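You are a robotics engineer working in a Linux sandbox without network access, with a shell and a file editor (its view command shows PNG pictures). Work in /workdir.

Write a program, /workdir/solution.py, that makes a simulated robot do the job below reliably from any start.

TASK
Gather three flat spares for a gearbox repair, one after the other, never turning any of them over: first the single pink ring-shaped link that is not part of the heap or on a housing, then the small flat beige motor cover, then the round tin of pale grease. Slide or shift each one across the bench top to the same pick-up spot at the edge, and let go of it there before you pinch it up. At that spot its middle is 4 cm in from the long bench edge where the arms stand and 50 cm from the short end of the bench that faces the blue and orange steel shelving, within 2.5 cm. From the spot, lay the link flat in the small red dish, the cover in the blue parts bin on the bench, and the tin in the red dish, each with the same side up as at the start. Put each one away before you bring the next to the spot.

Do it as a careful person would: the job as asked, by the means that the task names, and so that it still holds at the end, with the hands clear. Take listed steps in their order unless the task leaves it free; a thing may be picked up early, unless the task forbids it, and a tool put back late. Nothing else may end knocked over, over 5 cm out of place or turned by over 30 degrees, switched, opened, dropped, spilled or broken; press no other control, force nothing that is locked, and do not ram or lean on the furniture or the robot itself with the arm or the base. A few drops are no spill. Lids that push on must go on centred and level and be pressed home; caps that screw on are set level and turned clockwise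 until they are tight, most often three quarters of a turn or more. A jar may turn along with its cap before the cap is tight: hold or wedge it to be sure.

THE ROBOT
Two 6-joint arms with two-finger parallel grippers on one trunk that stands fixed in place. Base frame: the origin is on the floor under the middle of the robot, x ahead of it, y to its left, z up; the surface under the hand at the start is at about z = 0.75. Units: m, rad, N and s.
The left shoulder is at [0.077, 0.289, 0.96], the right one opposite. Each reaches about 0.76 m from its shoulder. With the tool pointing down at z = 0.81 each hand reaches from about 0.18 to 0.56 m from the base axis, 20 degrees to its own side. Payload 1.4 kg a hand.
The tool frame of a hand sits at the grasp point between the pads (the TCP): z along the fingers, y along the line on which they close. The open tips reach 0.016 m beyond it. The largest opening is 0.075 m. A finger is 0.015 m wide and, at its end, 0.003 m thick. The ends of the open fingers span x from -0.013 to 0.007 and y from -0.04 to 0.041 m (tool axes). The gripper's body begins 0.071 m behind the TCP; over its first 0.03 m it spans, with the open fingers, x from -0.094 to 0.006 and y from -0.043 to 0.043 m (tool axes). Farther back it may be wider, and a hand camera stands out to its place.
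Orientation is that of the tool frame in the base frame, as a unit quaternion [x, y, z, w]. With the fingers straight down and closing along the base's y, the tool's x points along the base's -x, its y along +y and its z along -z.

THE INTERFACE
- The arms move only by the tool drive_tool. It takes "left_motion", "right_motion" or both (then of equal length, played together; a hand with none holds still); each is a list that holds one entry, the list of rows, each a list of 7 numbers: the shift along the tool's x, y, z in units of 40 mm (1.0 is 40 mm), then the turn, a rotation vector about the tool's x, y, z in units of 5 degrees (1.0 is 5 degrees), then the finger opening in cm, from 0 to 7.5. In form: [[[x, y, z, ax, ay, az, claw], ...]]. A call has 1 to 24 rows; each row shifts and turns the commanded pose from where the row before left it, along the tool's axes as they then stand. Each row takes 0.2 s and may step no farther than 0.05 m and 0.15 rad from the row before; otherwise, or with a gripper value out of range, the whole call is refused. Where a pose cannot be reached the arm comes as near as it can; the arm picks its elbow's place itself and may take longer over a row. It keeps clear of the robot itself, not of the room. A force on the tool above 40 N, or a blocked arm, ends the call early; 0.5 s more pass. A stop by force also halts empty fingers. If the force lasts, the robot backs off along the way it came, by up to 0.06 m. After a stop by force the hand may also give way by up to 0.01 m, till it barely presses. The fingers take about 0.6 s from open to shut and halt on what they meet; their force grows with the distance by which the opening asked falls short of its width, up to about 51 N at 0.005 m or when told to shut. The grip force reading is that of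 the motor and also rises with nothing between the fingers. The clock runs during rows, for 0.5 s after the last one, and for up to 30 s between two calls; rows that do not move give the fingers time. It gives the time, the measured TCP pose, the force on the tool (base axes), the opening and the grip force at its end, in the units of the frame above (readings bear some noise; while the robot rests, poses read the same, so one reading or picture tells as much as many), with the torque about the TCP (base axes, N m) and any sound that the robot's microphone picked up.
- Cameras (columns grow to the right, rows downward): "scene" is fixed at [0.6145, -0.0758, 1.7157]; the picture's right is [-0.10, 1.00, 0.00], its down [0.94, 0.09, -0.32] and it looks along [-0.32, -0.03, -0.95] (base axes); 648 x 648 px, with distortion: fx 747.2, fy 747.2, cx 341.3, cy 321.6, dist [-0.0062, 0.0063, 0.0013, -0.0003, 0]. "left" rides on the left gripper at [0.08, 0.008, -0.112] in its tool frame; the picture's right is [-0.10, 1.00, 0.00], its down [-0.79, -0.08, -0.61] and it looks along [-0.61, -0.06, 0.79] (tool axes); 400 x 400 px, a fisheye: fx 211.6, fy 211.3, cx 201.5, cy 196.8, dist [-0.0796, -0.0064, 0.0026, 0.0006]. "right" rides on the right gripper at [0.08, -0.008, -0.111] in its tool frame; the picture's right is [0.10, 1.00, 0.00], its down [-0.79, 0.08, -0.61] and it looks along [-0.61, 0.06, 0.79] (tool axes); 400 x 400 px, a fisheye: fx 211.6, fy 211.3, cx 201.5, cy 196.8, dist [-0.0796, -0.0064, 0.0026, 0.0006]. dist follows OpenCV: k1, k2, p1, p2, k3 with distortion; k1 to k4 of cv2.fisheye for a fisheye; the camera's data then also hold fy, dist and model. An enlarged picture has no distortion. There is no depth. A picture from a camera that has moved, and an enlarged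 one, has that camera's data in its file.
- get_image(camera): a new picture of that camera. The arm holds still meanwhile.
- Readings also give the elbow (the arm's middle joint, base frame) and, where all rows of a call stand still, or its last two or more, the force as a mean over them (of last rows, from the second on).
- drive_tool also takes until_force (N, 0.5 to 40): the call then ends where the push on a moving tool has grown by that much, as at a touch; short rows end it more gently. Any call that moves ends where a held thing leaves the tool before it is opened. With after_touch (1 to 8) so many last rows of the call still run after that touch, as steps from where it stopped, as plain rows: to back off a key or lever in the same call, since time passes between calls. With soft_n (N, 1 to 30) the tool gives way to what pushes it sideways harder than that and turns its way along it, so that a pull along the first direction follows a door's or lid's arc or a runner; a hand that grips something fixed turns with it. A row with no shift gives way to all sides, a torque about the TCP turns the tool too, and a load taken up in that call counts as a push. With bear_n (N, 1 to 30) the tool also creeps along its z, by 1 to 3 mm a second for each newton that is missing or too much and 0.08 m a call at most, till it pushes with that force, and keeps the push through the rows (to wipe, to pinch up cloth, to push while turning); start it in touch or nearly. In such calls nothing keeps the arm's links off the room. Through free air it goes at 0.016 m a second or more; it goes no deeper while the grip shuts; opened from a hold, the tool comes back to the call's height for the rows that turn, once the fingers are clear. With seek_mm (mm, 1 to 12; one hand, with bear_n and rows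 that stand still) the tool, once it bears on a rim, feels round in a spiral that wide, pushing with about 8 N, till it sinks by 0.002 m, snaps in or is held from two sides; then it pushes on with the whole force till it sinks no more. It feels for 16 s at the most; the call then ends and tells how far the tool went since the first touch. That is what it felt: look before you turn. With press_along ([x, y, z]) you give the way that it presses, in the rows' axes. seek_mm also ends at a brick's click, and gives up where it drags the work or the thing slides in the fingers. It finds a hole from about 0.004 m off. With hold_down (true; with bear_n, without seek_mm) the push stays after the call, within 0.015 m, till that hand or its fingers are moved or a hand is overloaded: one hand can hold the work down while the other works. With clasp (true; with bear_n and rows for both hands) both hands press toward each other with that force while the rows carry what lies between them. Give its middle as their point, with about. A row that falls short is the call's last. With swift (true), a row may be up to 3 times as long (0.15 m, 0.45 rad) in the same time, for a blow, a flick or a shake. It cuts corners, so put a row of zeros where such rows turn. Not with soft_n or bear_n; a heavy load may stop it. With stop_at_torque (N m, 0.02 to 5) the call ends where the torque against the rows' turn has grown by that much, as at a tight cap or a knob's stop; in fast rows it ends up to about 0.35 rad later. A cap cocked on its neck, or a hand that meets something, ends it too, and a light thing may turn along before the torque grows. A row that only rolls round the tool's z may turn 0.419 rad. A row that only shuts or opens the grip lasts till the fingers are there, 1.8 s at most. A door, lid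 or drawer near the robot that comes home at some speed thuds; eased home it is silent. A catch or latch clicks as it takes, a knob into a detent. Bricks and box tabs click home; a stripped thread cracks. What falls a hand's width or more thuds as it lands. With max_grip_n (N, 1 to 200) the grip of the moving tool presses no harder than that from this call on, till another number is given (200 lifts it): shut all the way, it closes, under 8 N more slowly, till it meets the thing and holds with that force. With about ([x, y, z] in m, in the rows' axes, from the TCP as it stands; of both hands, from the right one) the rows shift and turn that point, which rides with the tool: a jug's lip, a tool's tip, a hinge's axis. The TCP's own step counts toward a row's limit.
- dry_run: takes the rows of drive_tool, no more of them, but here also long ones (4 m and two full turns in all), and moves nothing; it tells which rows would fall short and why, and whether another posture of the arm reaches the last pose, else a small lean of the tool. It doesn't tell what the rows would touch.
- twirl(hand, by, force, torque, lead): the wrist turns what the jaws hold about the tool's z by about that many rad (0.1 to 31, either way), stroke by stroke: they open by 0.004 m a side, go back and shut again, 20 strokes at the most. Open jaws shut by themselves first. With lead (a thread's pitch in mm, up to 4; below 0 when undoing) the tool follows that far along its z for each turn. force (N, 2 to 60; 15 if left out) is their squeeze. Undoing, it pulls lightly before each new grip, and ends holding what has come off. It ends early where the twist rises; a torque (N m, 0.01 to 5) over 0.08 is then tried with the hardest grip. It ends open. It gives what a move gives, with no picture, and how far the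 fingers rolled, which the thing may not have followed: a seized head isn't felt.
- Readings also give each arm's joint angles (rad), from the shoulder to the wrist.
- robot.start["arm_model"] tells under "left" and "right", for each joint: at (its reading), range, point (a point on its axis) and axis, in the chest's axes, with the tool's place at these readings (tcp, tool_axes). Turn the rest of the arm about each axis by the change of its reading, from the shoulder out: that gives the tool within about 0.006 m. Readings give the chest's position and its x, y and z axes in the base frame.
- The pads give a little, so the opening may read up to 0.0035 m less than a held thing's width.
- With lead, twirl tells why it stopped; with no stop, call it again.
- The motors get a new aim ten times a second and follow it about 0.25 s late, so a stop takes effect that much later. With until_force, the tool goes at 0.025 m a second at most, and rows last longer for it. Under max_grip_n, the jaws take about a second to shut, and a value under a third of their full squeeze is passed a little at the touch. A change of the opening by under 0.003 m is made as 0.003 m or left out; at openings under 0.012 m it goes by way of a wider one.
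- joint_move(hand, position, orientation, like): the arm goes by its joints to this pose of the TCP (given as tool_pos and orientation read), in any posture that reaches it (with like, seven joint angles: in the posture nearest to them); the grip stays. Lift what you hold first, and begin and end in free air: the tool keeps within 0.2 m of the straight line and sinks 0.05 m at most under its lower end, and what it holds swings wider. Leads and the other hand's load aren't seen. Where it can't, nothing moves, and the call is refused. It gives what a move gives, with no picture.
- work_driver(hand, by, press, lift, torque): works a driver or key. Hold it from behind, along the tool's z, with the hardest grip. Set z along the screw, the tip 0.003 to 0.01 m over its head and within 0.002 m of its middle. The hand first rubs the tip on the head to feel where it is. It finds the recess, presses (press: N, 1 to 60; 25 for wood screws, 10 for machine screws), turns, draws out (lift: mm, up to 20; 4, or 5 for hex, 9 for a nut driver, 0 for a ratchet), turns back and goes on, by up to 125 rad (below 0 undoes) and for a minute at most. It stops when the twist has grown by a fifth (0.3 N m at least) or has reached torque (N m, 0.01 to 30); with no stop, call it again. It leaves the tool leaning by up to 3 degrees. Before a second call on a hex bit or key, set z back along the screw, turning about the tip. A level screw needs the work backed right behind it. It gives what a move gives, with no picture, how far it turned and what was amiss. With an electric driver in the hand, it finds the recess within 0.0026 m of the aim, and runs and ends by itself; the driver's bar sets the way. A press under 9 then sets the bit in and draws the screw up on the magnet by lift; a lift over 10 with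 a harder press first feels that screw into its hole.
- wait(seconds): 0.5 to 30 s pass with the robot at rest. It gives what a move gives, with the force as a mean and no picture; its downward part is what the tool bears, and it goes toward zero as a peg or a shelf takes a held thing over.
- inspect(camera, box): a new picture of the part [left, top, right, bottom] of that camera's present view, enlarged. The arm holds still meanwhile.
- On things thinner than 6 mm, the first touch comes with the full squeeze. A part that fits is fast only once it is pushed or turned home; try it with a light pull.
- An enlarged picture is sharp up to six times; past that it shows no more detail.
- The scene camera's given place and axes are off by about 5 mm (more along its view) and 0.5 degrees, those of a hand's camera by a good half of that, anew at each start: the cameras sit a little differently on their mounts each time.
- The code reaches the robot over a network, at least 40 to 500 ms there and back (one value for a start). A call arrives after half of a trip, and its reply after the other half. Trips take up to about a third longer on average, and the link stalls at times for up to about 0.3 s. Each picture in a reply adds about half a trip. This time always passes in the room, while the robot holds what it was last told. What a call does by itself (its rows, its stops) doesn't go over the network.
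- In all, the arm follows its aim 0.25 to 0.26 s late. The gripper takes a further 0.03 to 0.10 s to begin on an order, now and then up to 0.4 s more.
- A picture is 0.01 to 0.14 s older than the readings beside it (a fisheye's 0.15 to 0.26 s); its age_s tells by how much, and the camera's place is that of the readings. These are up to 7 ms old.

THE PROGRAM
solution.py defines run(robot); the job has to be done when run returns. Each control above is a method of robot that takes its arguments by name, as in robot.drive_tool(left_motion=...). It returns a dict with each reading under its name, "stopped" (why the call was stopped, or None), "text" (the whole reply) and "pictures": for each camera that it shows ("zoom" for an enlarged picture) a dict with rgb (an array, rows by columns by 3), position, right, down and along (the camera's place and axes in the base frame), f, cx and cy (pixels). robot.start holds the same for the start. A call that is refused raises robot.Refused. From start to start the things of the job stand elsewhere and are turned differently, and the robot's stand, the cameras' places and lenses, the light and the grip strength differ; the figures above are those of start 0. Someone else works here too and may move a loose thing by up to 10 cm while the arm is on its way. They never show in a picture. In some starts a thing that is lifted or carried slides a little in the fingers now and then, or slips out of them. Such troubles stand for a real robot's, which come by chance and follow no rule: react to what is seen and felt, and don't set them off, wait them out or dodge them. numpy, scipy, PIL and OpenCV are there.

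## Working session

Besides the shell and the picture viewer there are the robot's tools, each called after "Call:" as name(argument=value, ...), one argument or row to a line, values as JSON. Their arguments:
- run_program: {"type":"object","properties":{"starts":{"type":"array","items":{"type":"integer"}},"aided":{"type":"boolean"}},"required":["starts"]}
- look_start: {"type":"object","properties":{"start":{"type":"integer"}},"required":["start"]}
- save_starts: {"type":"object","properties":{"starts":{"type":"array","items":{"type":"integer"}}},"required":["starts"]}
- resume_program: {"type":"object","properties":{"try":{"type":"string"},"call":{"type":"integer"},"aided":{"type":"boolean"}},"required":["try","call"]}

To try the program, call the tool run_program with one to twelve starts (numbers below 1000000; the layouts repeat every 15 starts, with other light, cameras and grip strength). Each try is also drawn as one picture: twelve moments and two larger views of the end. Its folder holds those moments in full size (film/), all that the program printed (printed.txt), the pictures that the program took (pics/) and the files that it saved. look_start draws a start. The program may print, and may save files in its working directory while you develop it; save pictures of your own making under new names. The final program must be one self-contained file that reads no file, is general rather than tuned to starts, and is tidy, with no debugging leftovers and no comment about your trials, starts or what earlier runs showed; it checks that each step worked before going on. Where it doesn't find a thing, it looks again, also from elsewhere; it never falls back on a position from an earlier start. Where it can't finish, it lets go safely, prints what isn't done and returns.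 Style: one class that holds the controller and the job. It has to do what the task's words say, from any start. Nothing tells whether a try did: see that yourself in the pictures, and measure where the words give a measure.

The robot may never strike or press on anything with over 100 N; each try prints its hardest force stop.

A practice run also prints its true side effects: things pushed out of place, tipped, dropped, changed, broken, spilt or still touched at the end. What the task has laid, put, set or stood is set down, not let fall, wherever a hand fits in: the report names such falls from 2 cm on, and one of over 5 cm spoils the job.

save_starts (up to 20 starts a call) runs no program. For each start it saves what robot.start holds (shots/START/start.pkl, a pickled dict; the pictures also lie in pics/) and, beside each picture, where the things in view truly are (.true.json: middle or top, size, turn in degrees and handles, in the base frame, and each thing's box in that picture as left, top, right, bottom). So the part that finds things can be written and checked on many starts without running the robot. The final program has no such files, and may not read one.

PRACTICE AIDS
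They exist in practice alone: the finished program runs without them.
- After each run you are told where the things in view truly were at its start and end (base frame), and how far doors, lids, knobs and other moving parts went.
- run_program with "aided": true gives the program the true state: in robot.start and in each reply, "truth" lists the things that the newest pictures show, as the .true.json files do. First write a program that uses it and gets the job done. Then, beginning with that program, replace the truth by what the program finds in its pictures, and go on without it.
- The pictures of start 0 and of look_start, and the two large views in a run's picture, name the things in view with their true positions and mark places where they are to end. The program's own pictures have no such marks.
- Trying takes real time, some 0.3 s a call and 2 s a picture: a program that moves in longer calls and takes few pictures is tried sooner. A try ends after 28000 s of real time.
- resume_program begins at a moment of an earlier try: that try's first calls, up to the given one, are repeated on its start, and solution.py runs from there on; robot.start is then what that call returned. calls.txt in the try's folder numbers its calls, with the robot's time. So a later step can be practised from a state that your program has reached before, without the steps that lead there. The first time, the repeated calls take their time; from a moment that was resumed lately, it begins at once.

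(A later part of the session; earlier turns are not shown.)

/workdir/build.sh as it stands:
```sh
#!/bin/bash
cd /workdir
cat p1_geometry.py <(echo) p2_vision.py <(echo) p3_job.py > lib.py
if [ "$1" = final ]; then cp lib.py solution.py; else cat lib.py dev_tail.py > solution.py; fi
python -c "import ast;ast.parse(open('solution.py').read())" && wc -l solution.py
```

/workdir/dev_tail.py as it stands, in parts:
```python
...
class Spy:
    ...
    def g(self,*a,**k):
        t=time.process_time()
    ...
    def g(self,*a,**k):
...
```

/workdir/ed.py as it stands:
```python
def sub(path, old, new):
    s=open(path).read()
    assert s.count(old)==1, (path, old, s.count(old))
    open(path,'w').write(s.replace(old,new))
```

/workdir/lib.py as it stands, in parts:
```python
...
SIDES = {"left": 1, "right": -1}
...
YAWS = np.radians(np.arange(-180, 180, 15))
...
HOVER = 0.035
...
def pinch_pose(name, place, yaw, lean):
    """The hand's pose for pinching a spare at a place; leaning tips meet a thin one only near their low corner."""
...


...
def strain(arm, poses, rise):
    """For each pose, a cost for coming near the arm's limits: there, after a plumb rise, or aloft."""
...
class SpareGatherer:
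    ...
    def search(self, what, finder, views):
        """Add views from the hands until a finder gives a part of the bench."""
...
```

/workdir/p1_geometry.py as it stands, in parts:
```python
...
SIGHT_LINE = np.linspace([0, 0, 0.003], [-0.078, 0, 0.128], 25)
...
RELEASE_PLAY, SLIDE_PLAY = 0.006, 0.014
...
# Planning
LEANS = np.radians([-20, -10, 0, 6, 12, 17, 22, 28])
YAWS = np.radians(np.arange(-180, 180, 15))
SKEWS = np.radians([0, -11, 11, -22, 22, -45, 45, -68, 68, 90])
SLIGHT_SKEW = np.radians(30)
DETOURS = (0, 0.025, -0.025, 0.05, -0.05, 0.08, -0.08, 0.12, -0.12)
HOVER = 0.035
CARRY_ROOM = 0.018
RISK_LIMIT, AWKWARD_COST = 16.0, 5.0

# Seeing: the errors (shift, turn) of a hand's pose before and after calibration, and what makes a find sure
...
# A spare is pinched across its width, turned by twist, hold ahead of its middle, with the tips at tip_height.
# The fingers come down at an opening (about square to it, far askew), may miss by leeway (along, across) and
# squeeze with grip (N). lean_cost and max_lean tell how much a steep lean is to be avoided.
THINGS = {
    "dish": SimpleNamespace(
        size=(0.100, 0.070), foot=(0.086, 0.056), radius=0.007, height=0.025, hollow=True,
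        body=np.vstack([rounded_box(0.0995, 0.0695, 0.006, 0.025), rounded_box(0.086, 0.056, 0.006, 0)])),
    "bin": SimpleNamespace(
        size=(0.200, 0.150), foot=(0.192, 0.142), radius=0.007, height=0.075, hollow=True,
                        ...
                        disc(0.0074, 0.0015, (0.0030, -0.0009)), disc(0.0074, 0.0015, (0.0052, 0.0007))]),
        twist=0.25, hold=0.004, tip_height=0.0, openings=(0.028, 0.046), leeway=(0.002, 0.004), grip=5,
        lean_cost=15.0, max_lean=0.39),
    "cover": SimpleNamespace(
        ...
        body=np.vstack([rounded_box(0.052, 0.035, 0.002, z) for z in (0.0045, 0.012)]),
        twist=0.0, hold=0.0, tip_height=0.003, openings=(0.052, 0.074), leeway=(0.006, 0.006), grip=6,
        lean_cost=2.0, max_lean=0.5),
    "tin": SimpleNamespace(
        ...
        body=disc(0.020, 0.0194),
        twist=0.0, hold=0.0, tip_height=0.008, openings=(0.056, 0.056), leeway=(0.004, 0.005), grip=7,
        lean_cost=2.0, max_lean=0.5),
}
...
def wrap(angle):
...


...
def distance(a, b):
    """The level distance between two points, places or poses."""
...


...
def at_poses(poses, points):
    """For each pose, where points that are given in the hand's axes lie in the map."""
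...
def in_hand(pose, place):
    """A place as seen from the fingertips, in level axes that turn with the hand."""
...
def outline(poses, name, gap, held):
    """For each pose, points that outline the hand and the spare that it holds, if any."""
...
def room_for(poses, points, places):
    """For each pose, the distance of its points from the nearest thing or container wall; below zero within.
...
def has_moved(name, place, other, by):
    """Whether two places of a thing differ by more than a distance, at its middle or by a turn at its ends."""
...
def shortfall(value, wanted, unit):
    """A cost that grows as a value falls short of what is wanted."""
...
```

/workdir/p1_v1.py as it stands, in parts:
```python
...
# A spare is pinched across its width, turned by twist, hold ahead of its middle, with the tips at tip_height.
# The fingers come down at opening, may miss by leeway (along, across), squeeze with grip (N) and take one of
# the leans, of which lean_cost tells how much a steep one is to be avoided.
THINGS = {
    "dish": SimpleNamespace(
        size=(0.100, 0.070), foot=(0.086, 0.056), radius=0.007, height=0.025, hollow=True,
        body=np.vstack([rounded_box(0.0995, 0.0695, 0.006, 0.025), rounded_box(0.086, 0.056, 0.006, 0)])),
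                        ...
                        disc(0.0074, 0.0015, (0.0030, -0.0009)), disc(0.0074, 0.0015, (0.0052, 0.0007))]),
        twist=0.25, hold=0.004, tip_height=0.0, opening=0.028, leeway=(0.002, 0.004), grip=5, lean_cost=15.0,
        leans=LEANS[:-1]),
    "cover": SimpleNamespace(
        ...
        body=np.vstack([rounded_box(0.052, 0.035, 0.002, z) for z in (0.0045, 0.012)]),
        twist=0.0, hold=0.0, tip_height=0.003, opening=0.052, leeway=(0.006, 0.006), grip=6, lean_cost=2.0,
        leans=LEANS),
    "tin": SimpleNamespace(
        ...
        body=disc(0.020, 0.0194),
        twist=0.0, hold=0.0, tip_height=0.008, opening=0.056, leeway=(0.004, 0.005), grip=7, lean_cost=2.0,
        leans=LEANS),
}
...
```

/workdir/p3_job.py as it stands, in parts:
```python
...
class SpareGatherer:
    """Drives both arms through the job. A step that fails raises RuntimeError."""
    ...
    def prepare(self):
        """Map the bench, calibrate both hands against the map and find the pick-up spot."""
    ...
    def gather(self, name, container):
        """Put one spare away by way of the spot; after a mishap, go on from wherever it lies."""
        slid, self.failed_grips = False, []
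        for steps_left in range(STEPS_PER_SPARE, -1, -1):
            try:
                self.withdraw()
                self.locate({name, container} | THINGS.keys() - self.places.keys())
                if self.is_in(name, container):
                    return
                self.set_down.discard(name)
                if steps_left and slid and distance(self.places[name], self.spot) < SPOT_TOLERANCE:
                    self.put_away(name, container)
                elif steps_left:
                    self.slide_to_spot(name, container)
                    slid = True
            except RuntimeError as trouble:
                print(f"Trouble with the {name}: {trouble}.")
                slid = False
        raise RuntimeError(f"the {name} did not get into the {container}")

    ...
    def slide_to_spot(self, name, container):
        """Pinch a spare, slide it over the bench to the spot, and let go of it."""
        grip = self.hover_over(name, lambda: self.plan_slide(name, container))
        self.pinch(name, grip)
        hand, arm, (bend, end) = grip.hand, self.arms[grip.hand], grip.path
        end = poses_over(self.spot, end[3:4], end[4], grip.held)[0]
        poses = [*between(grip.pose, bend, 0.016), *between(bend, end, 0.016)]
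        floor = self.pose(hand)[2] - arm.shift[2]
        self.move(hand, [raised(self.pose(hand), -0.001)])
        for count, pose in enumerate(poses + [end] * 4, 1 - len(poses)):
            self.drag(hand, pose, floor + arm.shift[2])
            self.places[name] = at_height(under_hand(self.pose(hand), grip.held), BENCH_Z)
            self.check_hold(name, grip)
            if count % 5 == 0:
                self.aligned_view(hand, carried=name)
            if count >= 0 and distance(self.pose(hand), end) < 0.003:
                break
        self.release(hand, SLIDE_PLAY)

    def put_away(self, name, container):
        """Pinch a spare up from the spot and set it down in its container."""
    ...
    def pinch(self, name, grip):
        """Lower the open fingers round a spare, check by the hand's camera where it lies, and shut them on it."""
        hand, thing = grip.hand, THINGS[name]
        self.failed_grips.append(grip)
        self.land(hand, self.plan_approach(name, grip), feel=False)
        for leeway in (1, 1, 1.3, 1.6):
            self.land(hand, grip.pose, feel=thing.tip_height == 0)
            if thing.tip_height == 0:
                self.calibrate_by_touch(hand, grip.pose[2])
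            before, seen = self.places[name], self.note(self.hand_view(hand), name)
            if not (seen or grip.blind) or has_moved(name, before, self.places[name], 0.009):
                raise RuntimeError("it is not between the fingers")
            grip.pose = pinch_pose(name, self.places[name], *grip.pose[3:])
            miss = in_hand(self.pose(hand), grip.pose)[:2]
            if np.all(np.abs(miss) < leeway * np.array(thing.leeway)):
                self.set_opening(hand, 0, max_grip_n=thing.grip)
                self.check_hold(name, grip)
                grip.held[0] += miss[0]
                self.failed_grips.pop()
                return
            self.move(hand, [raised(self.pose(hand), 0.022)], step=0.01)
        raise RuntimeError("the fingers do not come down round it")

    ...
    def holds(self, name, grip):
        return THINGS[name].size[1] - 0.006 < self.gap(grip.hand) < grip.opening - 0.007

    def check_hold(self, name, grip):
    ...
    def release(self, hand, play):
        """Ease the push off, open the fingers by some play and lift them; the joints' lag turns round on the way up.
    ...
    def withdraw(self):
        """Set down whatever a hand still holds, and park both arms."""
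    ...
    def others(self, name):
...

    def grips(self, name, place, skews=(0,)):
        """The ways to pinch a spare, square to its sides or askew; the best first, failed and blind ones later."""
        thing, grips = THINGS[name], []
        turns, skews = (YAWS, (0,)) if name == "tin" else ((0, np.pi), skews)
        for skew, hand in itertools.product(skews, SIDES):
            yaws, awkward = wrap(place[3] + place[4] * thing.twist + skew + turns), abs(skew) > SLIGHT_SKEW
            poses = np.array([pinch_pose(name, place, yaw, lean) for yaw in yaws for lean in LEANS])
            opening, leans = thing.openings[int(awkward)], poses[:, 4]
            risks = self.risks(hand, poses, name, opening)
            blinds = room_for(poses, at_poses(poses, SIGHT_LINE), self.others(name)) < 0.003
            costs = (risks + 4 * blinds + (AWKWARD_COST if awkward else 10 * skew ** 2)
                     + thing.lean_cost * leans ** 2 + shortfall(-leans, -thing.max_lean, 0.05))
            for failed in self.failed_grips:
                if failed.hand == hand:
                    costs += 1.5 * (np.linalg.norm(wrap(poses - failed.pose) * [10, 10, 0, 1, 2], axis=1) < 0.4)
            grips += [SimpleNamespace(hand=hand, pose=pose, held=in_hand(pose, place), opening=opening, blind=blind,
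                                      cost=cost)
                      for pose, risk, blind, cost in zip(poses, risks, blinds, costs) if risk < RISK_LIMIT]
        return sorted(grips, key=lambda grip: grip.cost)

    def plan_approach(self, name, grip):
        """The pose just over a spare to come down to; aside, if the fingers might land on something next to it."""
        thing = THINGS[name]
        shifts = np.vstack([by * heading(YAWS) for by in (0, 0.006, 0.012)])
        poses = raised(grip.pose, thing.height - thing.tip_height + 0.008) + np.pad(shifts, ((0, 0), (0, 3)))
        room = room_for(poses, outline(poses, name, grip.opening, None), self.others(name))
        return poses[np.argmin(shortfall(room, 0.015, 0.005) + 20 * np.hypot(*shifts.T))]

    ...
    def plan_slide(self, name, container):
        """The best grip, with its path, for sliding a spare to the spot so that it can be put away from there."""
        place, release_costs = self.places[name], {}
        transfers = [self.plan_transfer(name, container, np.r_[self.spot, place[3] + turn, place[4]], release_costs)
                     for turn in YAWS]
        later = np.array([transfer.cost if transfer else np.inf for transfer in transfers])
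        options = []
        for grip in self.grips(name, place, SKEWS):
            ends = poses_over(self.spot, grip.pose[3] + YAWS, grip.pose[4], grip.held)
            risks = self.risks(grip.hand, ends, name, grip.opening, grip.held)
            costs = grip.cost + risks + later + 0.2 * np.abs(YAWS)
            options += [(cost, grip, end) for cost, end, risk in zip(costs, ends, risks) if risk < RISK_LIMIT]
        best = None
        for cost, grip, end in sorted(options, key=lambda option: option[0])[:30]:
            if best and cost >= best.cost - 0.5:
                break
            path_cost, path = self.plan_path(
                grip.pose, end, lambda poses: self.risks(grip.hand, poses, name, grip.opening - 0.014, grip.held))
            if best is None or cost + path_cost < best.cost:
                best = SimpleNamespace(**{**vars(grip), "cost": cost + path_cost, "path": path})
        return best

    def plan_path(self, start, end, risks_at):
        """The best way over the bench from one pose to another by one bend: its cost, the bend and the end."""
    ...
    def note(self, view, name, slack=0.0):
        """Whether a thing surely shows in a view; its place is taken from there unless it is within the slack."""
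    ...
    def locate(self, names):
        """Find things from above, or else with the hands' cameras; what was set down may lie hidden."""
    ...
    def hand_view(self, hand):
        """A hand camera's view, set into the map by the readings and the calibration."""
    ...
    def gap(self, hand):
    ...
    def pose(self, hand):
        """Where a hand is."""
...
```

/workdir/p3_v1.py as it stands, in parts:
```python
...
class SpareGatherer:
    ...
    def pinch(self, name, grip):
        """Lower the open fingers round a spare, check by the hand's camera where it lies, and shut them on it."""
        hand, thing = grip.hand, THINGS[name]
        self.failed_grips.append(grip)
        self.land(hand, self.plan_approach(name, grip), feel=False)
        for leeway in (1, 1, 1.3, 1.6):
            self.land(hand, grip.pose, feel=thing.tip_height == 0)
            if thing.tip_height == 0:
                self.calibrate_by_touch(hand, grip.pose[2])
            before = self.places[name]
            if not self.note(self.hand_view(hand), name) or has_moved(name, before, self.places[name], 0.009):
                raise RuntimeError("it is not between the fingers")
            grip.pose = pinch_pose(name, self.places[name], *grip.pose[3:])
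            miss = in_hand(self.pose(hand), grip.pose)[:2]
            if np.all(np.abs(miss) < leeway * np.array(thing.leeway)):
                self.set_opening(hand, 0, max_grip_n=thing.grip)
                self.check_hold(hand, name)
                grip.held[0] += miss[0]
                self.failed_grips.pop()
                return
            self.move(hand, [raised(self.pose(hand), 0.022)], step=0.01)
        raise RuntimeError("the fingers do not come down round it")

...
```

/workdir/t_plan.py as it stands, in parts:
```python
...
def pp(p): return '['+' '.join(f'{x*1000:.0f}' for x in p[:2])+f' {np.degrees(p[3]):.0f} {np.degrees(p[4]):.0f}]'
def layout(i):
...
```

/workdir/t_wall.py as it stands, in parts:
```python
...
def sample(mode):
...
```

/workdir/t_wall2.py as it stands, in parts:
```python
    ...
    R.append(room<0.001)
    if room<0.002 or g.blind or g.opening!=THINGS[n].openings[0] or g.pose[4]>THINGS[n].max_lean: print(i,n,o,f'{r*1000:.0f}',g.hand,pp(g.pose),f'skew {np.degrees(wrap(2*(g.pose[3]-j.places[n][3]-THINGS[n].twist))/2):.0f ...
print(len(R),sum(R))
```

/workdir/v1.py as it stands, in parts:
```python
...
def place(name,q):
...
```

```bash
cd /workdir && cat > t_skew.py <<'E'
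import sys,re
for run in sys.argv[1:]:
    dev=open(run+'/dev.txt').read().split('\n'); print('#',run)
    for i,l in enumerate(dev):
        if l.startswith('== slide_to_spot link'): 
            seg=[]
            for m in dev[i+1:]:
                if m.startswith('== withdraw'): break
                seg.append(m)
            k=[n for n,m in enumerate(seg) if m.startswith('   note link') ]
            if not k: continue
            h=[m for m in seg if 'hover_over' in m]
            print(h[0][:70] if h else ''); print('   ',seg[k[-1]][:90])
            dr=[m for m in seg[k[-1]+1:] if re.match(r'    \d+ t',m)]
            for m in dr[:2]: print(re.sub(r'lag \[.*?\] ','',m)[:130])
            print('      gaps',' '.join(re.search(r' g([\d.]+)/',m)[1] for m in dr[:12]), [m[:70] for m in seg if '!! slide' in m])
E
python t_skew.py runs/029_start*
```

```text
# runs/029_start182
   hover_over right [468.0 -78.3 751.6 22 17] cost 15.3 (1.8s)
       note link () True [397.5 -87.8 750.0 -32 1] d[-0.5 -3.8] cands 0.88/1.07/0.88 (0.1s)
      gaps  ['  !! slide_to_spot it is not between the fingers']
   hover_over right [398.4 -89.7 750.0 94 0] cost 9.8 (2.1s)
       note link () True [394.6 -86.4 750.0 -31 1] d[-3.4 -2.4] cands 0.85/1.02/0.85 (0.1s)
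    68 t90 r n2 [398.3 -88.1 749.8 94 0] g20.2/7 F [1 2 1]  
    69 t91 r n1 [398.3 -87.8 751.7 94 -0] g20.2/7 F [-4 -3  1]   |link [398.0 -83.0 754.0] y-48 t0
      gaps 20.2 20.2 20.2 20.2 20.2 20.2 20.2 20.2 20.2 20.2 20.2 20.2 []
   hover_over right [344.4 -45.8 751.0 -64 -10] cost 13.1 (2.3s)
       note link () True [348.1 -46.0 750.0 -167 1] d[-4.9 3.0] cands 0.88/1.08/0.88 (0.2s)
    122 t157 r n2 [347.5 -43.3 751.1 -64 -10] g19.6/13 F [ 0 -2  2] stopped in row 2 (right hand): the held thing left the tool; t
      gaps 19.6 ['  !! slide_to_spot the right hand stopped (stopped in row 2 (right han']
   hover_over right [347.7 -48.6 750.0 -25 0] cost 11.2 (2.0s)
       note link () True [352.0 -47.4 750.0 -173 1] d[-5.0 1.6] cands 0.87/1.08/0.87 (0.2s)
    158 t205 r n2 [347.6 -48.5 749.7 -25 -0] g18.6/9 F [-3 -3  1]   |link [358.0 -49.0 752.0] y169 t0
    159 t206 r n1 [347.9 -48.8 750.1 -25 0] g18.6/9 F [2 2 0]  
      gaps 18.6 18.6 18.6 18.6 18.6 18.6 32.8 32.8 44.8 []
   hover_over right [343.6 -47.9 750.6 87 6] cost 11.1 (1.8s)
       note link () True [348.5 -47.1 750.0 -175 1] d[-3.5 1.9] cands 0.85/0.99/0.85 (0.1s)
    189 t247 r n2 [343.5 -46.4 750.7 87 6] g28.4/7 F [1 2 2]   |link [348.0 -48.0 752.0] y169 t0
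    190 t248 r n1 [343.0 -47.4 750.9 87 6] g28.4/7 F [-4 -3  0]   |link [347.0 -49.0 752.0] y169 t0
      gaps 28.4 28.4 28.4 28.4 28.4 28.4 28.4 28.4 28.4 28.4 28.4 28.4 []
   hover_over right [384.9 -134.4 750.0 123 0] cost 4.1 (2.7s)
       note link () True [384.9 -136.7 750.0 110 1] d[-2.1 1.3] cands 0.87/1.06/0.87 (0.1s)
    229 t301 r n2 [383.9 -134.2 749.9 124 -0] g14.4/8 F [1 1 1]   |link [388.0 -138.0 752.0] y96 t0
    230 t302 r n1 [383.4 -135.2 750.3 123 -0] g14.4/8 F [-4 -3  1]   |link [387.0 -138.0 752.0] y96 t0
      gaps 14.4 14.4 14.4 14.4 14.4 14.4 14.4 14.4 14.4 14.4 28.4 28.4 []
# runs/029_start187
   hover_over right [435.7 -14.5 751.1 46 12] cost 10.3 (3.0s)
       note link () True [439.2 -14.6 750.0 165 1] d[3.2 -8.6] cands 0.90/0.90/0.90 (0.2s)
    73 t83 r n2 [436.1 -13.3 751.1 46 13] g4.9/5 F [1 0 1]   |link [443.0 10.0 752.0] y-157 t1
      gaps 4.9 ['  !! slide_to_spot the fingers do not hold it']
   hover_over left [436.3 -9.4 751.6 -15 17] cost 13.8 (2.6s)
       note link () True [437.6 -6.1 750.0 -141 1] d[0.6 -11.1] cands 0.81/1.10/0.81 (0.1s)
    114 t132 l n2 [436.2 -6.8 751.2 -15 18] g0.0/30 F [ 2 -2  2]   |link [601.0 -25.0 752.0] y-116 t0
      gaps 0.0 ['  !! slide_to_spot the fingers do not hold it']
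# runs/029_start188
   hover_over left [383.6 -105.0 752.6 -19 28] cost 20.6 (4.5s)
       note link () True [380.1 -98.6 750.0 -79 1] d[10.1 -7.6] cands 0.76/0.99/0.76 (0.1s)
    62 t87 l n2 [382.7 -103.0 752.6 -19 28] g6.5/51 F [-1  1  2]   |link [372.0 -103.0 752.0] y-62 t1
      gaps 6.5 ['  !! slide_to_spot the fingers do not hold it']
   hover_over right [391.9 -120.0 751.9 138 -20] cost 8.6 (3.5s)
       note link () True [386.4 -114.6 750.0 -46 1] d[9.4 -8.6] cands 0.93/0.99/0.93 (0.2s)
    104 t155 r n2 [392.3 -119.3 751.6 138 -21] g14.3/7 F [-3 -2  1]   |link [378.0 -106.0 752.0] y-70 t1
    105 t156 r n1 [392.3 -119.1 751.9 138 -21] g14.3/6 F [ 0  2 -1]  
      gaps 14.3 14.3 14.3 14.3 14.3 14.3 14.3 14.3 14.3 14.3 14.3 14.3 []
# runs/029_start189
   hover_over right [404.6 -19.9 750.0 93 0] cost 8.8 (6.3s)
       note link () True [401.6 -21.6 750.0 32 1] d[2.6 -2.6] cands 0.86/1.09/0.86 (0.3s)
    47 t60 r n2 [404.7 -18.8 750.3 93 0] g25.5/8 F [2 2 2]   |link [404.0 -18.0 752.0] y20 t0
    48 t60 r n1 [404.2 -19.3 751.1 93 -0] g25.5/8 F [-4 -4  0]  
      gaps 25.5 25.5 25.5 25.5 25.5 25.5 25.5 25.5 25.5 39.7 39.7 51.6 []
   hover_over right [351.2 -87.2 750.0 -32 0] cost 8.9 (3.0s)
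       note link () True [349.6 -90.8 750.0 21 1] d[2.6 -4.8] cands 0.89/0.93/0.89 (0.1s)
    84 t104 r n2 [351.3 -89.3 749.6 -32 -0] g20.6/4 F [1 0 1]   |link [344.0 -89.0 752.0] y3 t0
    85 t105 r n1 [351.1 -89.8 749.8 -32 -0] g20.6/4 F [-1  0  0]  
      gaps 20.6 20.6 20.6 20.6 20.6 20.6 20.6 20.6 20.6 20.6 20.6 34.5 []
   hover_over right [305.3 -3.3 750.0 125 0] cost 8.8 (2.8s)
       note link () True [302.3 -4.5 750.0 21 1] d[3.3 -2.5] cands 0.86/1.09/0.86 (0.1s)
    121 t149 r n2 [304.6 -4.4 749.5 124 -0] g28.1/6 F [0 2 2]   |link [300.0 -1.0 752.0] y4 t0
    122 t150 r n1 [304.3 -4.9 750.6 124 -0] g28.1/5 F [-3 -4  2]   |link [299.0 -2.0 753.0] y4 t0
      gaps 28.1 28.1 28.1 28.1 28.1 28.1 28.1 28.1 28.1 42.0 42.3 54.2 []
   hover_over right [344.4 -81.2 750.0 -12 0] cost 9.1 (2.9s)
       note link () True [342.6 -83.3 750.0 18 1] d[2.6 -3.3] cands 0.91/0.91/0.91 (0.1s)
    160 t198 r n2 [344.2 -82.8 749.5 -12 0] g19.1/4 F [3 2 1]   |link [338.0 -83.0 752.0] y2 t0
    161 t198 r n1 [343.2 -83.2 749.8 -12 0] g19.1/3 F [-2 -1  0]   |link [337.0 -83.0 752.0] y2 t0
      gaps 19.1 19.1 19.1 19.1 19.1 19.1 19.1 19.1 19.1 18.8 18.8 18.8 []
   hover_over right [299.4 3.2 751.0 -21 -10] cost 9.3 (2.6s)
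       note link () True [300.7 -1.6 750.0 77 1] d[2.7 -0.6] cands 0.86/0.98/0.86 (0.1s)
    199 t246 r n2 [298.5 -0.9 750.2 -21 -10] g7.2/8 F [1 1 2]   |link [287.0 0.0 752.0] y172 t1
      gaps 7.2 ['  !! slide_to_spot the fingers do not hold it']
   hover_over left [279.4 3.7 751.0 32 -10] cost 5.2 (3.0s)
       note link () True [284.4 4.8 750.0 -174 1] d[-1.6 0.8] cands 0.89/0.78/0.89 (0.1s)
    240 t294 l n2 [277.6 4.5 750.5 32 -10] g14.5/6 F [ 3 -1  2]   |link [285.0 6.0 752.0] y-175 t0
    241 t295 l n1 [277.3 4.7 750.7 32 -10] g14.5/6 F [-2  3  0]  
      gaps 14.5 14.5 14.5 14.5 14.5 14.5 14.5 14.5 14.5 14.5 14.5 28.4 []
   hover_over left [361.0 34.6 750.0 -79 0] cost 3.8 (3.3s)
       note link () True [362.1 37.4 750.0 -94 1] d[-0.9 -3.6] cands 0.88/0.87/0.88 (0.1s)
    315 t390 l n2 [360.4 35.7 749.8 -78 0] g14.5/5 F [0 0 1]   |link [363.0 41.0 752.0] y-106 t2
    316 t390 l n1 [360.4 35.6 750.0 -78 0] g14.5/6 F [ 4 -2  0]  
      gaps 14.5 14.5 14.5 14.5 14.5 14.5 14.5 14.5 14.5 28.4 28.4 40.6 []
```

```bash
cd /workdir && python - <<'E'
from ed import sub
g='p1_geometry.py'; j='p3_job.py'
sub(g,"""# The fingers come down at an opening (about square to it, far askew), may miss by leeway (along, across) and
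# squeeze with grip (N). lean_cost and max_lean tell how much a steep lean is to be avoided.
""","""# The fingers may miss by leeway (along, across) and squeeze with grip (N); lean_cost weighs against leaning them.
# openings and max_leans hold one value for a pinch about square to its sides and one for a pinch far askew.
""")
sub(g,"""        twist=0.25, hold=0.004, tip_height=0.0, openings=(0.028, 0.046), leeway=(0.002, 0.004), grip=5,
        lean_cost=15.0, max_lean=0.39),""","""        twist=0.25, hold=0.004, tip_height=0.0, leeway=(0.002, 0.004), grip=5, lean_cost=15.0,
        openings=(0.028, 0.046), max_leans=(0.4, 0.07)),""")
sub(g,"""        twist=0.0, hold=0.0, tip_height=0.003, openings=(0.052, 0.074), leeway=(0.006, 0.006), grip=6,
        lean_cost=2.0, max_lean=0.5),""","""        twist=0.0, hold=0.0, tip_height=0.003, leeway=(0.006, 0.006), grip=6, lean_cost=2.0,
        openings=(0.052, 0.074), max_leans=(0.5, 0.5)),""")
sub(g,"""        twist=0.0, hold=0.0, tip_height=0.008, openings=(0.056, 0.056), leeway=(0.004, 0.005), grip=7,
        lean_cost=2.0, max_lean=0.5),""","""        twist=0.0, hold=0.0, tip_height=0.008, leeway=(0.004, 0.005), grip=7, lean_cost=2.0,
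        openings=(0.056,), max_leans=(0.5,)),""")
sub(j,"""            yaws, awkward = wrap(place[3] + place[4] * thing.twist + skew + turns), abs(skew) > SLIGHT_SKEW
""","""            yaws, awkward = wrap(place[3] + place[4] * thing.twist + np.add(skew, turns)), int(abs(skew) > SLIGHT_SKEW)
""")
sub(j,"opening, leans = thing.openings[int(awkward)], poses[:, 4]","opening, leans = thing.openings[awkward], np.abs(poses[:, 4])")
sub(j,"shortfall(-leans, -thing.max_lean, 0.05))","shortfall(-leans, -thing.max_leans[awkward], 0.03))")
E
./build.sh dev; sed -i 's/THINGS\[n\].max_lean:/THINGS[n].max_leans[0]:/' t_wall2.py
python - <<'E'
from t_plan import *
j=layout(9); j.places['link']=np.array([.496,-.022,.75,np.radians(18),1])
for g in j.grips('link',j.places['link'],SKEWS)[:6]: print(g.hand,pp(g.pose),round(g.cost,1),g.opening,g.blind,room_for(g.pose[None],outline(g.pose[None],'link',g.opening,None),j.others('link')))
g=j.plan_slide('link','dish'); print(g.hand,pp(g.pose),g.cost,[pp(p) for p in g.path])
E
(timeout 500 python t_wall2.py 1 260 moved > view/w1.txt &  timeout 500 python t_wall2.py 2 110 slip > view/w2.txt; wait); cat view/w1.txt; echo; cat view/w2.txt
```

```text
1391 solution.py
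right [501 -21 144 0] 17.7 0.046 True [0.01324987]
right [503 -19 32 28] 28.3 0.028 False [-0.00742055]
right [502 -22 144 -10] 29.7 0.046 True [0.00603015]
right [503 -23 144 -20] 103.3 0.046 False [0.00171458]
left [502 -22 -36 22] 122.1 0.046 False [0.00103132]
right [502 -22 -36 22] 124.6 0.046 False [0.00103132]
right [501 -21 144 0] 24.956426797343006 ['[313 -86 50 0]', '[299 -5 39 0]']
11 link bin 26 right [454 -201 58 22] skew 11 room -1 cost 14.4 strain 0.0 
6 link bin 18 right [517 -24 24 22] skew 22 room -5 cost 24.4 strain 0.0 
9 link bin 19 right [486 -58 136 0] skew -90 room 1 cost 20.7 strain 1.7 BLIND
10 link bin 15 right [387 -251 20 28] skew 68 room -7 cost 237.1 strain 0.0 
4 link bin 15 right [401 -187 8 22] skew -22 room -2 cost 23.1 strain 0.0 
6 link bin 25 left [558 -12 -28 28] skew -11 room -4 cost 36.0 strain 3.6 
6 link dish 15 left [544 5 -8 28] skew 11 room 7 cost 20.3 strain 0.0 
6 link bin 23 left [523 -19 -37 22] skew -11 room 0 cost 21.5 strain 4.8 
1 link bin 19 right [514 -98 117 6] skew -11 room 13 cost 10.8 strain 0.5 BLIND
9 link bin 20 right [517 4 18 22] skew -11 room -5 cost 22.8 strain 0.3 
2 link bin 20 right [500 -132 -4 22] skew 11 room 0 cost 15.8 strain 0.0 
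11 link bin 13 right [472 -190 121 -10] skew 68 room -4 cost 34.0 strain 0.3 
14 cover tin 16 left [263 91 -76 -20] skew 90 room 6 cost 10.2 strain 0.0 
4 link bin 29 right [387 -190 37 22] skew 0 room 1 cost 11.5 strain 0.0 
9 link dish 26 left [532 17 12 28] skew -22 room -0 cost 26.7 strain 0.0 
2 link bin 22 right [569 -78 -11 28] skew 0 room -6 cost 32.7 strain 0.0 
129 12

2 link dish 11 left [500 32 1 17] skew 11 room 1 cost 11.6 strain 0.0 
12 cover dish 16 left [391 -56 -13 28] skew 11 room 2 cost 7.6 strain 0.0 
8 link dish 6 right [453 75 35 22] skew -11 room -5 cost 19.2 strain 0.0 
3 link dish 9 right [386 -97 -9 6] skew -22 room -3 cost 15.1 strain 0.0 
0 link dish 1 left [432 -6 -15 22] skew 0 room -2 cost 16.4 strain 0.0 
5 link dish 6 left [401 91 -113 17] skew -22 room -4 cost 18.9 strain 0.0 
3 cover bin 14 right [430 -186 75 -20] skew 68 room 9 cost 8.8 strain 0.0 
3 link dish 6 right [362 -87 126 -10] skew -0 room -2 cost 12.8 strain 0.0 
11 link cover 6 right [404 -3 100 0] skew -68 room 20 cost 9.9 strain 0.0 
1 link dish 3 right [435 -8 144 -10] skew -0 room -1 cost 13.9 strain 0.5 
14 cover bin 7 right [490 -151 27 28] skew -11 room 2 cost 15.6 strain 0.0 
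8 cover bin -2 right [408 -65 139 -20] skew -90 room 18 cost 14.6 strain 0.0 BLIND
10 link dish 3 right [401 -62 104 6] skew 0 room -5 cost 17.5 strain 0.0 
6 link dish -1 left [490 61 3 22] skew 22 room 2 cost 14.8 strain 0.0 
2 cover bin 9 right [495 -150 -0 28] skew -68 room 10 cost 6.8 strain 0.0 
5 link tin -1 left [346 99 -36 0] skew 11 room 0 cost 16.1 strain 0.0 
6 link cover -2 left [424 59 -49 0] skew 90 room 8 cost 17.5 strain 0.0 BLIND
70 9
```

```bash
cd /workdir && cat > t_hook.py <<'E'
from t_wall import *
def room_of(j,yaws,leans,gap):
    p=j.places['link']; poses=np.array([pinch_pose('link',p,wrap(p[3]+.25+t),np.radians(l)) for t in yaws for l in leans])
    room=room_for(poses,outline(poses,'link',gap,None),j.others('link')); out=-1
    for h in SIDES:
        ok=strain(j.arms[h],poses,HOVER)<4
        if ok.any(): out=max(out,room[ok].max())
    return out*1000
R=[]
for it in range(N):
    i,j,n,c,o,r=sample(mode)
    if n!='link': continue
    two=lambda sk:[np.radians(s+t) for s in sk for t in(0,180)]
    a=room_of(j,two((0,11,-11,22,-22)),(-20,-10,0,6,12,17,22),.028); b=max(a,room_of(j,two((45,-45,68,-68,90)),(0,6),.046))
    c1=max(a,room_of(j,YAWS,(-20,17,22,28),0)); d=max(c1,room_of(j,YAWS,(35,),0))
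    R.append((o,r*1000,a,b,c1,d))
for o in('bin','dish','cover'):
  for lo,hi in((-3,5),(5,12),(12,20),(20,50)):
    x=np.array([r[2:] for r in R if r[0]==o and lo<=r[1]<hi])
    if len(x): print('by',o,f'{lo}..{hi} mm n={len(x)} room<3mm: square/+askew/+hook/+hook35',(x<3).sum(axis=0),' room<-2:',(x<-2).sum(axis=0))
E
(python t_hook.py 1 900 moved > view/w1.txt &  python t_hook.py 2 900 slip > view/w2.txt; wait); cat view/w1.txt; echo; cat view/w2.txt
```

```text
by bin 12..20 mm n=48 room<3mm: square/+askew/+hook/+hook35 [25 21  3  1]  room<-2: [17 13  0  0]
by bin 20..50 mm n=166 room<3mm: square/+askew/+hook/+hook35 [29 21  0  0]  room<-2: [16 10  0  0]
by dish 12..20 mm n=47 room<3mm: square/+askew/+hook/+hook35 [7 7 0 0]  room<-2: [4 4 0 0]
by dish 20..50 mm n=88 room<3mm: square/+askew/+hook/+hook35 [4 4 0 0]  room<-2: [3 3 0 0]
by cover 12..20 mm n=23 room<3mm: square/+askew/+hook/+hook35 [0 0 0 0]  room<-2: [0 0 0 0]
by cover 20..50 mm n=65 room<3mm: square/+askew/+hook/+hook35 [0 0 0 0]  room<-2: [0 0 0 0]

by bin 12..20 mm n=1 room<3mm: square/+askew/+hook/+hook35 [1 1 1 1]  room<-2: [1 1 1 0]
by dish -3..5 mm n=63 room<3mm: square/+askew/+hook/+hook35 [41 30  9  8]  room<-2: [22 10  0  0]
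by dish 5..12 mm n=64 room<3mm: square/+askew/+hook/+hook35 [25 13  0  0]  room<-2: [8 4 0 0]
by dish 12..20 mm n=74 room<3mm: square/+askew/+hook/+hook35 [4 3 0 0]  room<-2: [2 2 0 0]
by dish 20..50 mm n=74 room<3mm: square/+askew/+hook/+hook35 [0 0 0 0]  room<-2: [0 0 0 0]
by cover -3..5 mm n=33 room<3mm: square/+askew/+hook/+hook35 [20  1  4  4]  room<-2: [12  0  0  0]
by cover 5..12 mm n=34 room<3mm: square/+askew/+hook/+hook35 [9 1 0 0]  room<-2: [0 0 0 0]
by cover 12..20 mm n=37 room<3mm: square/+askew/+hook/+hook35 [0 0 0 0]  room<-2: [0 0 0 0]
by cover 20..50 mm n=33 room<3mm: square/+askew/+hook/+hook35 [0 0 0 0]  room<-2: [0 0 0 0]
```

```bash
cd /workdir && python - <<'E'
from ed import sub
g='p1_geometry.py'; j='p3_job.py'
sub(g,"""LEANS = np.radians([-20, -10, 0, 6, 12, 17, 22, 28])
YAWS = np.radians(np.arange(-180, 180, 15))
SKEWS = np.radians([0, -11, 11, -22, 22, -45, 45, -68, 68, 90])
SLIGHT_SKEW = np.radians(30)
""","""LEANS = np.radians([-20, -10, 0, 6, 12, 17, 22, 28])
STEEP_LEANS = np.radians([-20, 17, 22, 28])
YAWS = np.radians(np.arange(-180, 180, 15))
SLIGHT_SKEWS, WIDE_SKEWS = np.radians([0, -11, 11, -22, 22]), np.radians([-45, 45, -68, 68, 90])
""")
sub(g,"RISK_LIMIT, AWKWARD_COST = 16.0, 5.0\n","RISK_LIMIT, RESCUE_COST, BLIND_COST = 16.0, 6.0, 4.0\n")
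sub(g,"""# The fingers may miss by leeway (along, across) and squeeze with grip (N); lean_cost weighs against leaning them.
# openings and max_leans hold one value for a pinch about square to its sides and one for a pinch far askew.
""","""# The fingers come down at opening, may miss by leeway (along, across), squeeze with grip (N) and take one of
# the leans, of which lean_cost tells how much a steep one is to be avoided.
# rescue (opening, turns, leans) gets a spare out of a tight place: the link is hooked by the low corner of the
# shut fingertips in its ring, and the cover is pinched far askew or lengthwise.
""")
sub(g,"""        twist=0.25, hold=0.004, tip_height=0.0, leeway=(0.002, 0.004), grip=5, lean_cost=15.0,
        openings=(0.028, 0.046), max_leans=(0.4, 0.07)),""","""        twist=0.25, hold=0.004, tip_height=0.0, opening=0.028, leeway=(0.002, 0.004), grip=5, lean_cost=15.0,
        leans=LEANS[:-1], rescue=(0.0, YAWS, STEEP_LEANS)),""")
sub(g,"""        twist=0.0, hold=0.0, tip_height=0.003, leeway=(0.006, 0.006), grip=6, lean_cost=2.0,
        openings=(0.052, 0.074), max_leans=(0.5, 0.5)),""","""        twist=0.0, hold=0.0, tip_height=0.003, opening=0.052, leeway=(0.006, 0.006), grip=6, lean_cost=2.0,
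        leans=LEANS, rescue=(0.074, np.r_[WIDE_SKEWS, WIDE_SKEWS + np.pi], LEANS)),""")
sub(g,"""        twist=0.0, hold=0.0, tip_height=0.008, leeway=(0.004, 0.005), grip=7, lean_cost=2.0,
        openings=(0.056,), max_leans=(0.5,)),""","""        twist=0.0, hold=0.0, tip_height=0.008, opening=0.056, leeway=(0.004, 0.005), grip=7, lean_cost=2.0,
        leans=LEANS, rescue=None),""")
old=open(j).read(); a=old.index('    def grips(self'); b=old.index('    def plan_approach')
sub(j,old[a:b],'''    def grips(self, name, place, sliding=False):
        """The ways to take hold of a spare, the best first; for sliding, they need not be square to its sides."""
        thing, grips = THINGS[name], []
        for skew in SLIGHT_SKEWS if sliding and name != "tin" else (0,):
            turns = YAWS if name == "tin" else (skew, skew + np.pi)
            grips += self.rate_grips(name, place, thing.opening, turns, thing.leans, 10 * skew ** 2)
        if sliding and thing.rescue and distance(place, self.spot) > 0.03:
            grips += self.rate_grips(name, place, *thing.rescue, RESCUE_COST)
        return sorted(grips, key=lambda grip: grip.cost)

    def rate_grips(self, name, place, opening, turns, leans, base_cost):
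        """The feasible grips of either hand at each turn and lean; failed ones and blind ones cost more."""
        thing = THINGS[name]
        yaws = wrap(place[3] + place[4] * thing.twist + np.array(turns))
        poses = np.array([pinch_pose(name, place, yaw, lean) for yaw in yaws for lean in leans])
        blinds = room_for(poses, at_poses(poses, SIGHT_LINE), self.others(name)) < 0.003
        for hand in SIDES:
            risks = self.risks(hand, poses, name, opening)
            costs = base_cost + risks + BLIND_COST * blinds + thing.lean_cost * poses[:, 4] ** 2
            for failed in self.failed_grips:
                if failed.hand == hand and failed.opening == opening:
                    costs += 1.5 * (np.linalg.norm(wrap(poses - failed.pose) * [10, 10, 0, 1, 2], axis=1) < 0.4)
            for pose, risk, blind, cost in zip(poses, risks, blinds, costs):
                if risk < RISK_LIMIT:
                    yield SimpleNamespace(hand=hand, pose=pose, held=in_hand(pose, place), opening=opening,
                                          hooks=opening == 0, blind=blind, cost=cost)

''')
sub(j,"for grip in self.grips(name, place, SKEWS):","for grip in self.grips(name, place, sliding=True):")
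sub(j,"""            path_cost, path = self.plan_path(
                grip.pose, end, lambda poses: self.risks(grip.hand, poses, name, grip.opening - 0.014, grip.held))
""","""            gap = max(grip.opening - SLIDE_PLAY, 0)
            path_cost, path = self.plan_path(
                grip.pose, end, lambda poses: self.risks(grip.hand, poses, name, gap, grip.held))
""")
sub(j,"""        return THINGS[name].size[1] - 0.006 < self.gap(grip.hand) < grip.opening - 0.007
""","""        return grip.hooks or THINGS[name].size[1] - 0.006 < self.gap(grip.hand) < grip.opening - 0.007
""")
sub(j,"""                    self.slide_to_spot(name, container)
                    slid = True
""","""                    slid = self.slide_to_spot(name, container)
""")
sub(j,'''        """Pinch a spare, slide it over the bench to the spot, and let go of it."""''','''        """Slide a spare over the bench to the spot and let go of it; tells whether its turn was under control."""''')
sub(j,"""        self.release(hand, SLIDE_PLAY)

""","""        if not grip.hooks:
            self.release(hand, SLIDE_PLAY)
        return grip.opening == THINGS[name].opening

""")
sub(j,"""            before, seen = self.places[name], self.note(self.hand_view(hand), name)
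            if not (seen or grip.blind) or has_moved(name, before, self.places[name], 0.009):
""","""            before = self.places[name]
            there = grip.blind or grip.hooks or self.note(self.hand_view(hand), name)
            if not there or has_moved(name, before, self.places[name], 0.009):
""")
E
./build.sh dev; cat > exp_hook.py <<'E'

def job(j):
    j.prepare(); home=j.spot.copy(); k=0; rng=np.random.default_rng(int(j.robot.start['pictures']['scene']['f']*10))
    def grips(name,place,sliding=False):
        if not sliding: return SpareGatherer.grips(j,name,place)
        G=list(j.rate_grips(name,place,0.0,YAWS,np.radians([lean]),0))
        for g in G: g.cost+=rng.uniform(0,3)
        return sorted(G,key=lambda g:g.cost)
    j.grips=grips
    for lean in (22,17,28,-20)*2:
        j.withdraw(); j.locate({'link'}); j.failed_grips=[]
        j.spot=home+[0.06*(k%2),-0.09*(k%2)+.0,0]; k+=1
        try: j.slide_to_spot('link','dish'); out='ok'
        except RuntimeError as e: out=str(e)[:60]
        j.withdraw(); j.locate({'link'})
        print(lean,out,f'{distance(j.places["link"],j.spot)*1000:.0f} tilt {TRUE["link"][4]:.0f}',end=' | ')
SpareGatherer.run=job
E
cat exp_hook.py >> solution.py
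```

```text
1403 solution.py
```

Call:
run_program(
  starts=[182,187,188,189],
  aided=true,
)

```text
start 182: the program ran to its end; ended at 427 s after 337 calls; force stops 0; side effects: none; picture: runs/030_start182/film.png
truly, at the start (base frame, m): crank link middle [0.466, -0.073, 0.752], turned -53.0 degrees; bare bench strip top [0.445, 0.3, 0.75], turned 90.0 degrees; reject dish top [0.535, 0.091, 0.754], turned 3.0 degrees; motor cover middle [0.383, 0.011, 0.756], turned -143.0 degrees; pin bin top [0.606, -0.209, 0.754], turned 1.0 degrees; grease tin middle [0.385, 0.112, 0.76], turned -42.0 degrees; pin bin middle [0.606, -0.209, 0.787], turned 1.0 degrees; reject dish middle [0.535, 0.091, 0.762], turned 3.0 degrees
truly, at the end (base frame, m): crank link middle [0.371, -0.112, 0.752], turned 37.0 degrees; bare bench strip top [0.445, 0.3, 0.75], turned 90.0 degrees; reject dish top [0.535, 0.091, 0.754], turned 3.0 degrees; motor cover middle [0.383, 0.011, 0.756], turned -143.0 degrees; pin bin top [0.606, -0.209, 0.754], turned 1.0 degrees; grease tin middle [0.385, 0.112, 0.76], turned -42.0 degrees
22 ok 4 tilt 0 | 17 ok 5 tilt 0 | 28 ok 4 tilt 0 | -20 ok 106 tilt 0 | 22 ok 7 tilt 0 | 17 ok 78 tilt 0 | 28 ok 2 tilt 0 | -20 ok 44 tilt 0 |

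start 187: the program ran to its end; ended at 442 s after 371 calls; force stops 0; side effects: none; picture: runs/030_start187/film.png
truly, at the start (base frame, m): crank link middle [0.436, -0.006, 0.752], turned 150.0 degrees; bare bench strip top [0.395, 0.3, 0.75], turned 90.0 degrees; reject dish top [0.494, 0.077, 0.754], turned 21.0 degrees; motor cover middle [0.34, 0.055, 0.756], turned -74.0 degrees; pin bin top [0.615, -0.157, 0.754], turned 97.0 degrees; grease tin middle [0.334, 0.164, 0.76], turned 25.0 degrees; reject dish middle [0.494, 0.077, 0.762], turned 21.0 degrees; pin bin middle [0.615, -0.157, 0.787], turned 97.0 degrees; marker pen middle [0.66, 0.03, 0.759], turned 102.0 degrees
truly, at the end (base frame, m): crank link middle [0.326, -0.076, 0.752], turned 138.0 degrees; bare bench strip top [0.395, 0.3, 0.75], turned 90.0 degrees; reject dish top [0.494, 0.077, 0.754], turned 21.0 degrees; motor cover middle [0.34, 0.055, 0.756], turned -74.0 degrees; pin bin top [0.615, -0.157, 0.754], turned 97.0 degrees; grease tin middle [0.334, 0.164, 0.76], turned 25.0 degrees; bare housing middle [0.611, 0.446, 0.761], turned 81.0 degrees
22 ok 10 tilt 0 | 17 ok 108 tilt 0 | 28 ok 4 tilt 0 | -20 ok 6 tilt 0 | 22 ok 8 tilt 0 | 17 ok 109 tilt 0 | 28 ok 6 tilt 0 | -20 ok 67 tilt 0 |

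start 188: the program ran to its end; ended at 506 s after 378 calls; force stops 0; side effects: none; picture: runs/030_start188/film.png
truly, at the start (base frame, m): crank link middle [0.37, -0.091, 0.752], turned -95.0 degrees; bare bench strip top [0.345, 0.3, 0.75], turned 90.0 degrees; reject dish top [0.455, 0.132, 0.754], turned 29.0 degrees; motor cover middle [0.265, 0.083, 0.756], turned 77.0 degrees; pin bin top [0.511, -0.14, 0.754], turned -84.0 degrees; grease tin middle [0.312, 0.195, 0.76], turned 73.0 degrees; pin bin middle [0.511, -0.14, 0.787], turned -84.0 degrees; reject dish middle [0.455, 0.132, 0.762], turned 29.0 degrees; marker pen middle [0.61, 0.03, 0.759], turned 102.0 degrees; rubber stamp middle [0.65, -0.32, 0.789], turned -180.0 degrees
truly, at the end (base frame, m): crank link middle [0.308, -0.133, 0.752], turned -97.0 degrees; bare bench strip top [0.345, 0.3, 0.75], turned 90.0 degrees; reject dish top [0.455, 0.132, 0.754], turned 29.0 degrees; motor cover middle [0.265, 0.083, 0.756], turned 77.0 degrees; pin bin top [0.511, -0.14, 0.754], turned -84.0 degrees; grease tin middle [0.312, 0.195, 0.76], turned 73.0 degrees; bare housing middle [0.561, 0.446, 0.761], turned 81.0 degrees; ink pad middle [0.575, -0.425, 0.758], turned 90.0 degrees
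truly, parts that move: count key slides from 0 (shut) to 2 (open) mm: -0 at the start, -0 to -0 on the way, -0 at the end; zero key slides from 0 (shut) to 2 (open) mm: -0 at the start, -0 to -0 on the way, -0 at the end; contact arm turns from -4 (shut) to 100 (open) degrees: 100 at the start, 100 to 100 on the way, 100 at the end
22 ok 124 tilt 0 | 17 ok 93 tilt 0 | 28 ok 2 tilt 0 | -20 ok 97 tilt 0 | 22 ok 5 tilt 0 | 17 ok 98 tilt 0 | 28 ok 8 tilt 0 | -20 ok 6 tilt 0 |

start 189: the program ran to its end; ended at 431 s after 383 calls; force stops 0; side effects: none; picture: runs/030_start189/film.png
truly, at the start (base frame, m): crank link middle [0.45, 0.001, 0.752], turned 6.0 degrees; bare bench strip top [0.395, 0.35, 0.75], turned 90.0 degrees; reject dish top [0.493, 0.095, 0.754], turned 114.0 degrees; motor cover middle [0.403, 0.184, 0.756], turned 95.0 degrees; pin bin top [0.603, -0.123, 0.754], turned -106.0 degrees; grease tin middle [0.396, 0.282, 0.76], turned 78.0 degrees; reject dish middle [0.493, 0.095, 0.762], turned 114.0 degrees; pin bin middle [0.603, -0.123, 0.787], turned -106.0 degrees; marker pen middle [0.66, 0.08, 0.759], turned 102.0 degrees
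truly, at the end (base frame, m): crank link middle [0.357, -0.091, 0.752], turned -21.0 degrees; bare bench strip top [0.395, 0.35, 0.75], turned 90.0 degrees; reject dish top [0.493, 0.095, 0.754], turned 114.0 degrees; motor cover middle [0.403, 0.184, 0.756], turned 95.0 degrees; pin bin top [0.603, -0.123, 0.754], turned -106.0 degrees; grease tin middle [0.396, 0.282, 0.76], turned 78.0 degrees; bare housing middle [0.611, 0.496, 0.761], turned 81.0 degrees
truly, parts that move: zero key slides from 0 (shut) to 2 (open) mm: -0 at the start, -0 to -0 on the way, -0 at the end; count key slides from 0 (shut) to 2 (open) mm: -0 at the start, -0 to -0 on the way, -0 at the end
22 ok 3 tilt 0 | 17 ok 110 tilt 0 | 28 ok 13 tilt 0 | -20 ok 3 tilt 0 | 22 ok 6 tilt 0 | 17 ok 108 tilt 0 | 28 ok 8 tilt 0 | -20 ok 0 tilt 0 |
```

```bash
cd /workdir && ./build.sh dev && sed -i 's/for lean in (22,17,28,-20)\*2/for lean in (34,-28,28,-28,34,-28)/' exp_hook.py && cat exp_hook.py >> solution.py
```

```text
1403 solution.py
```

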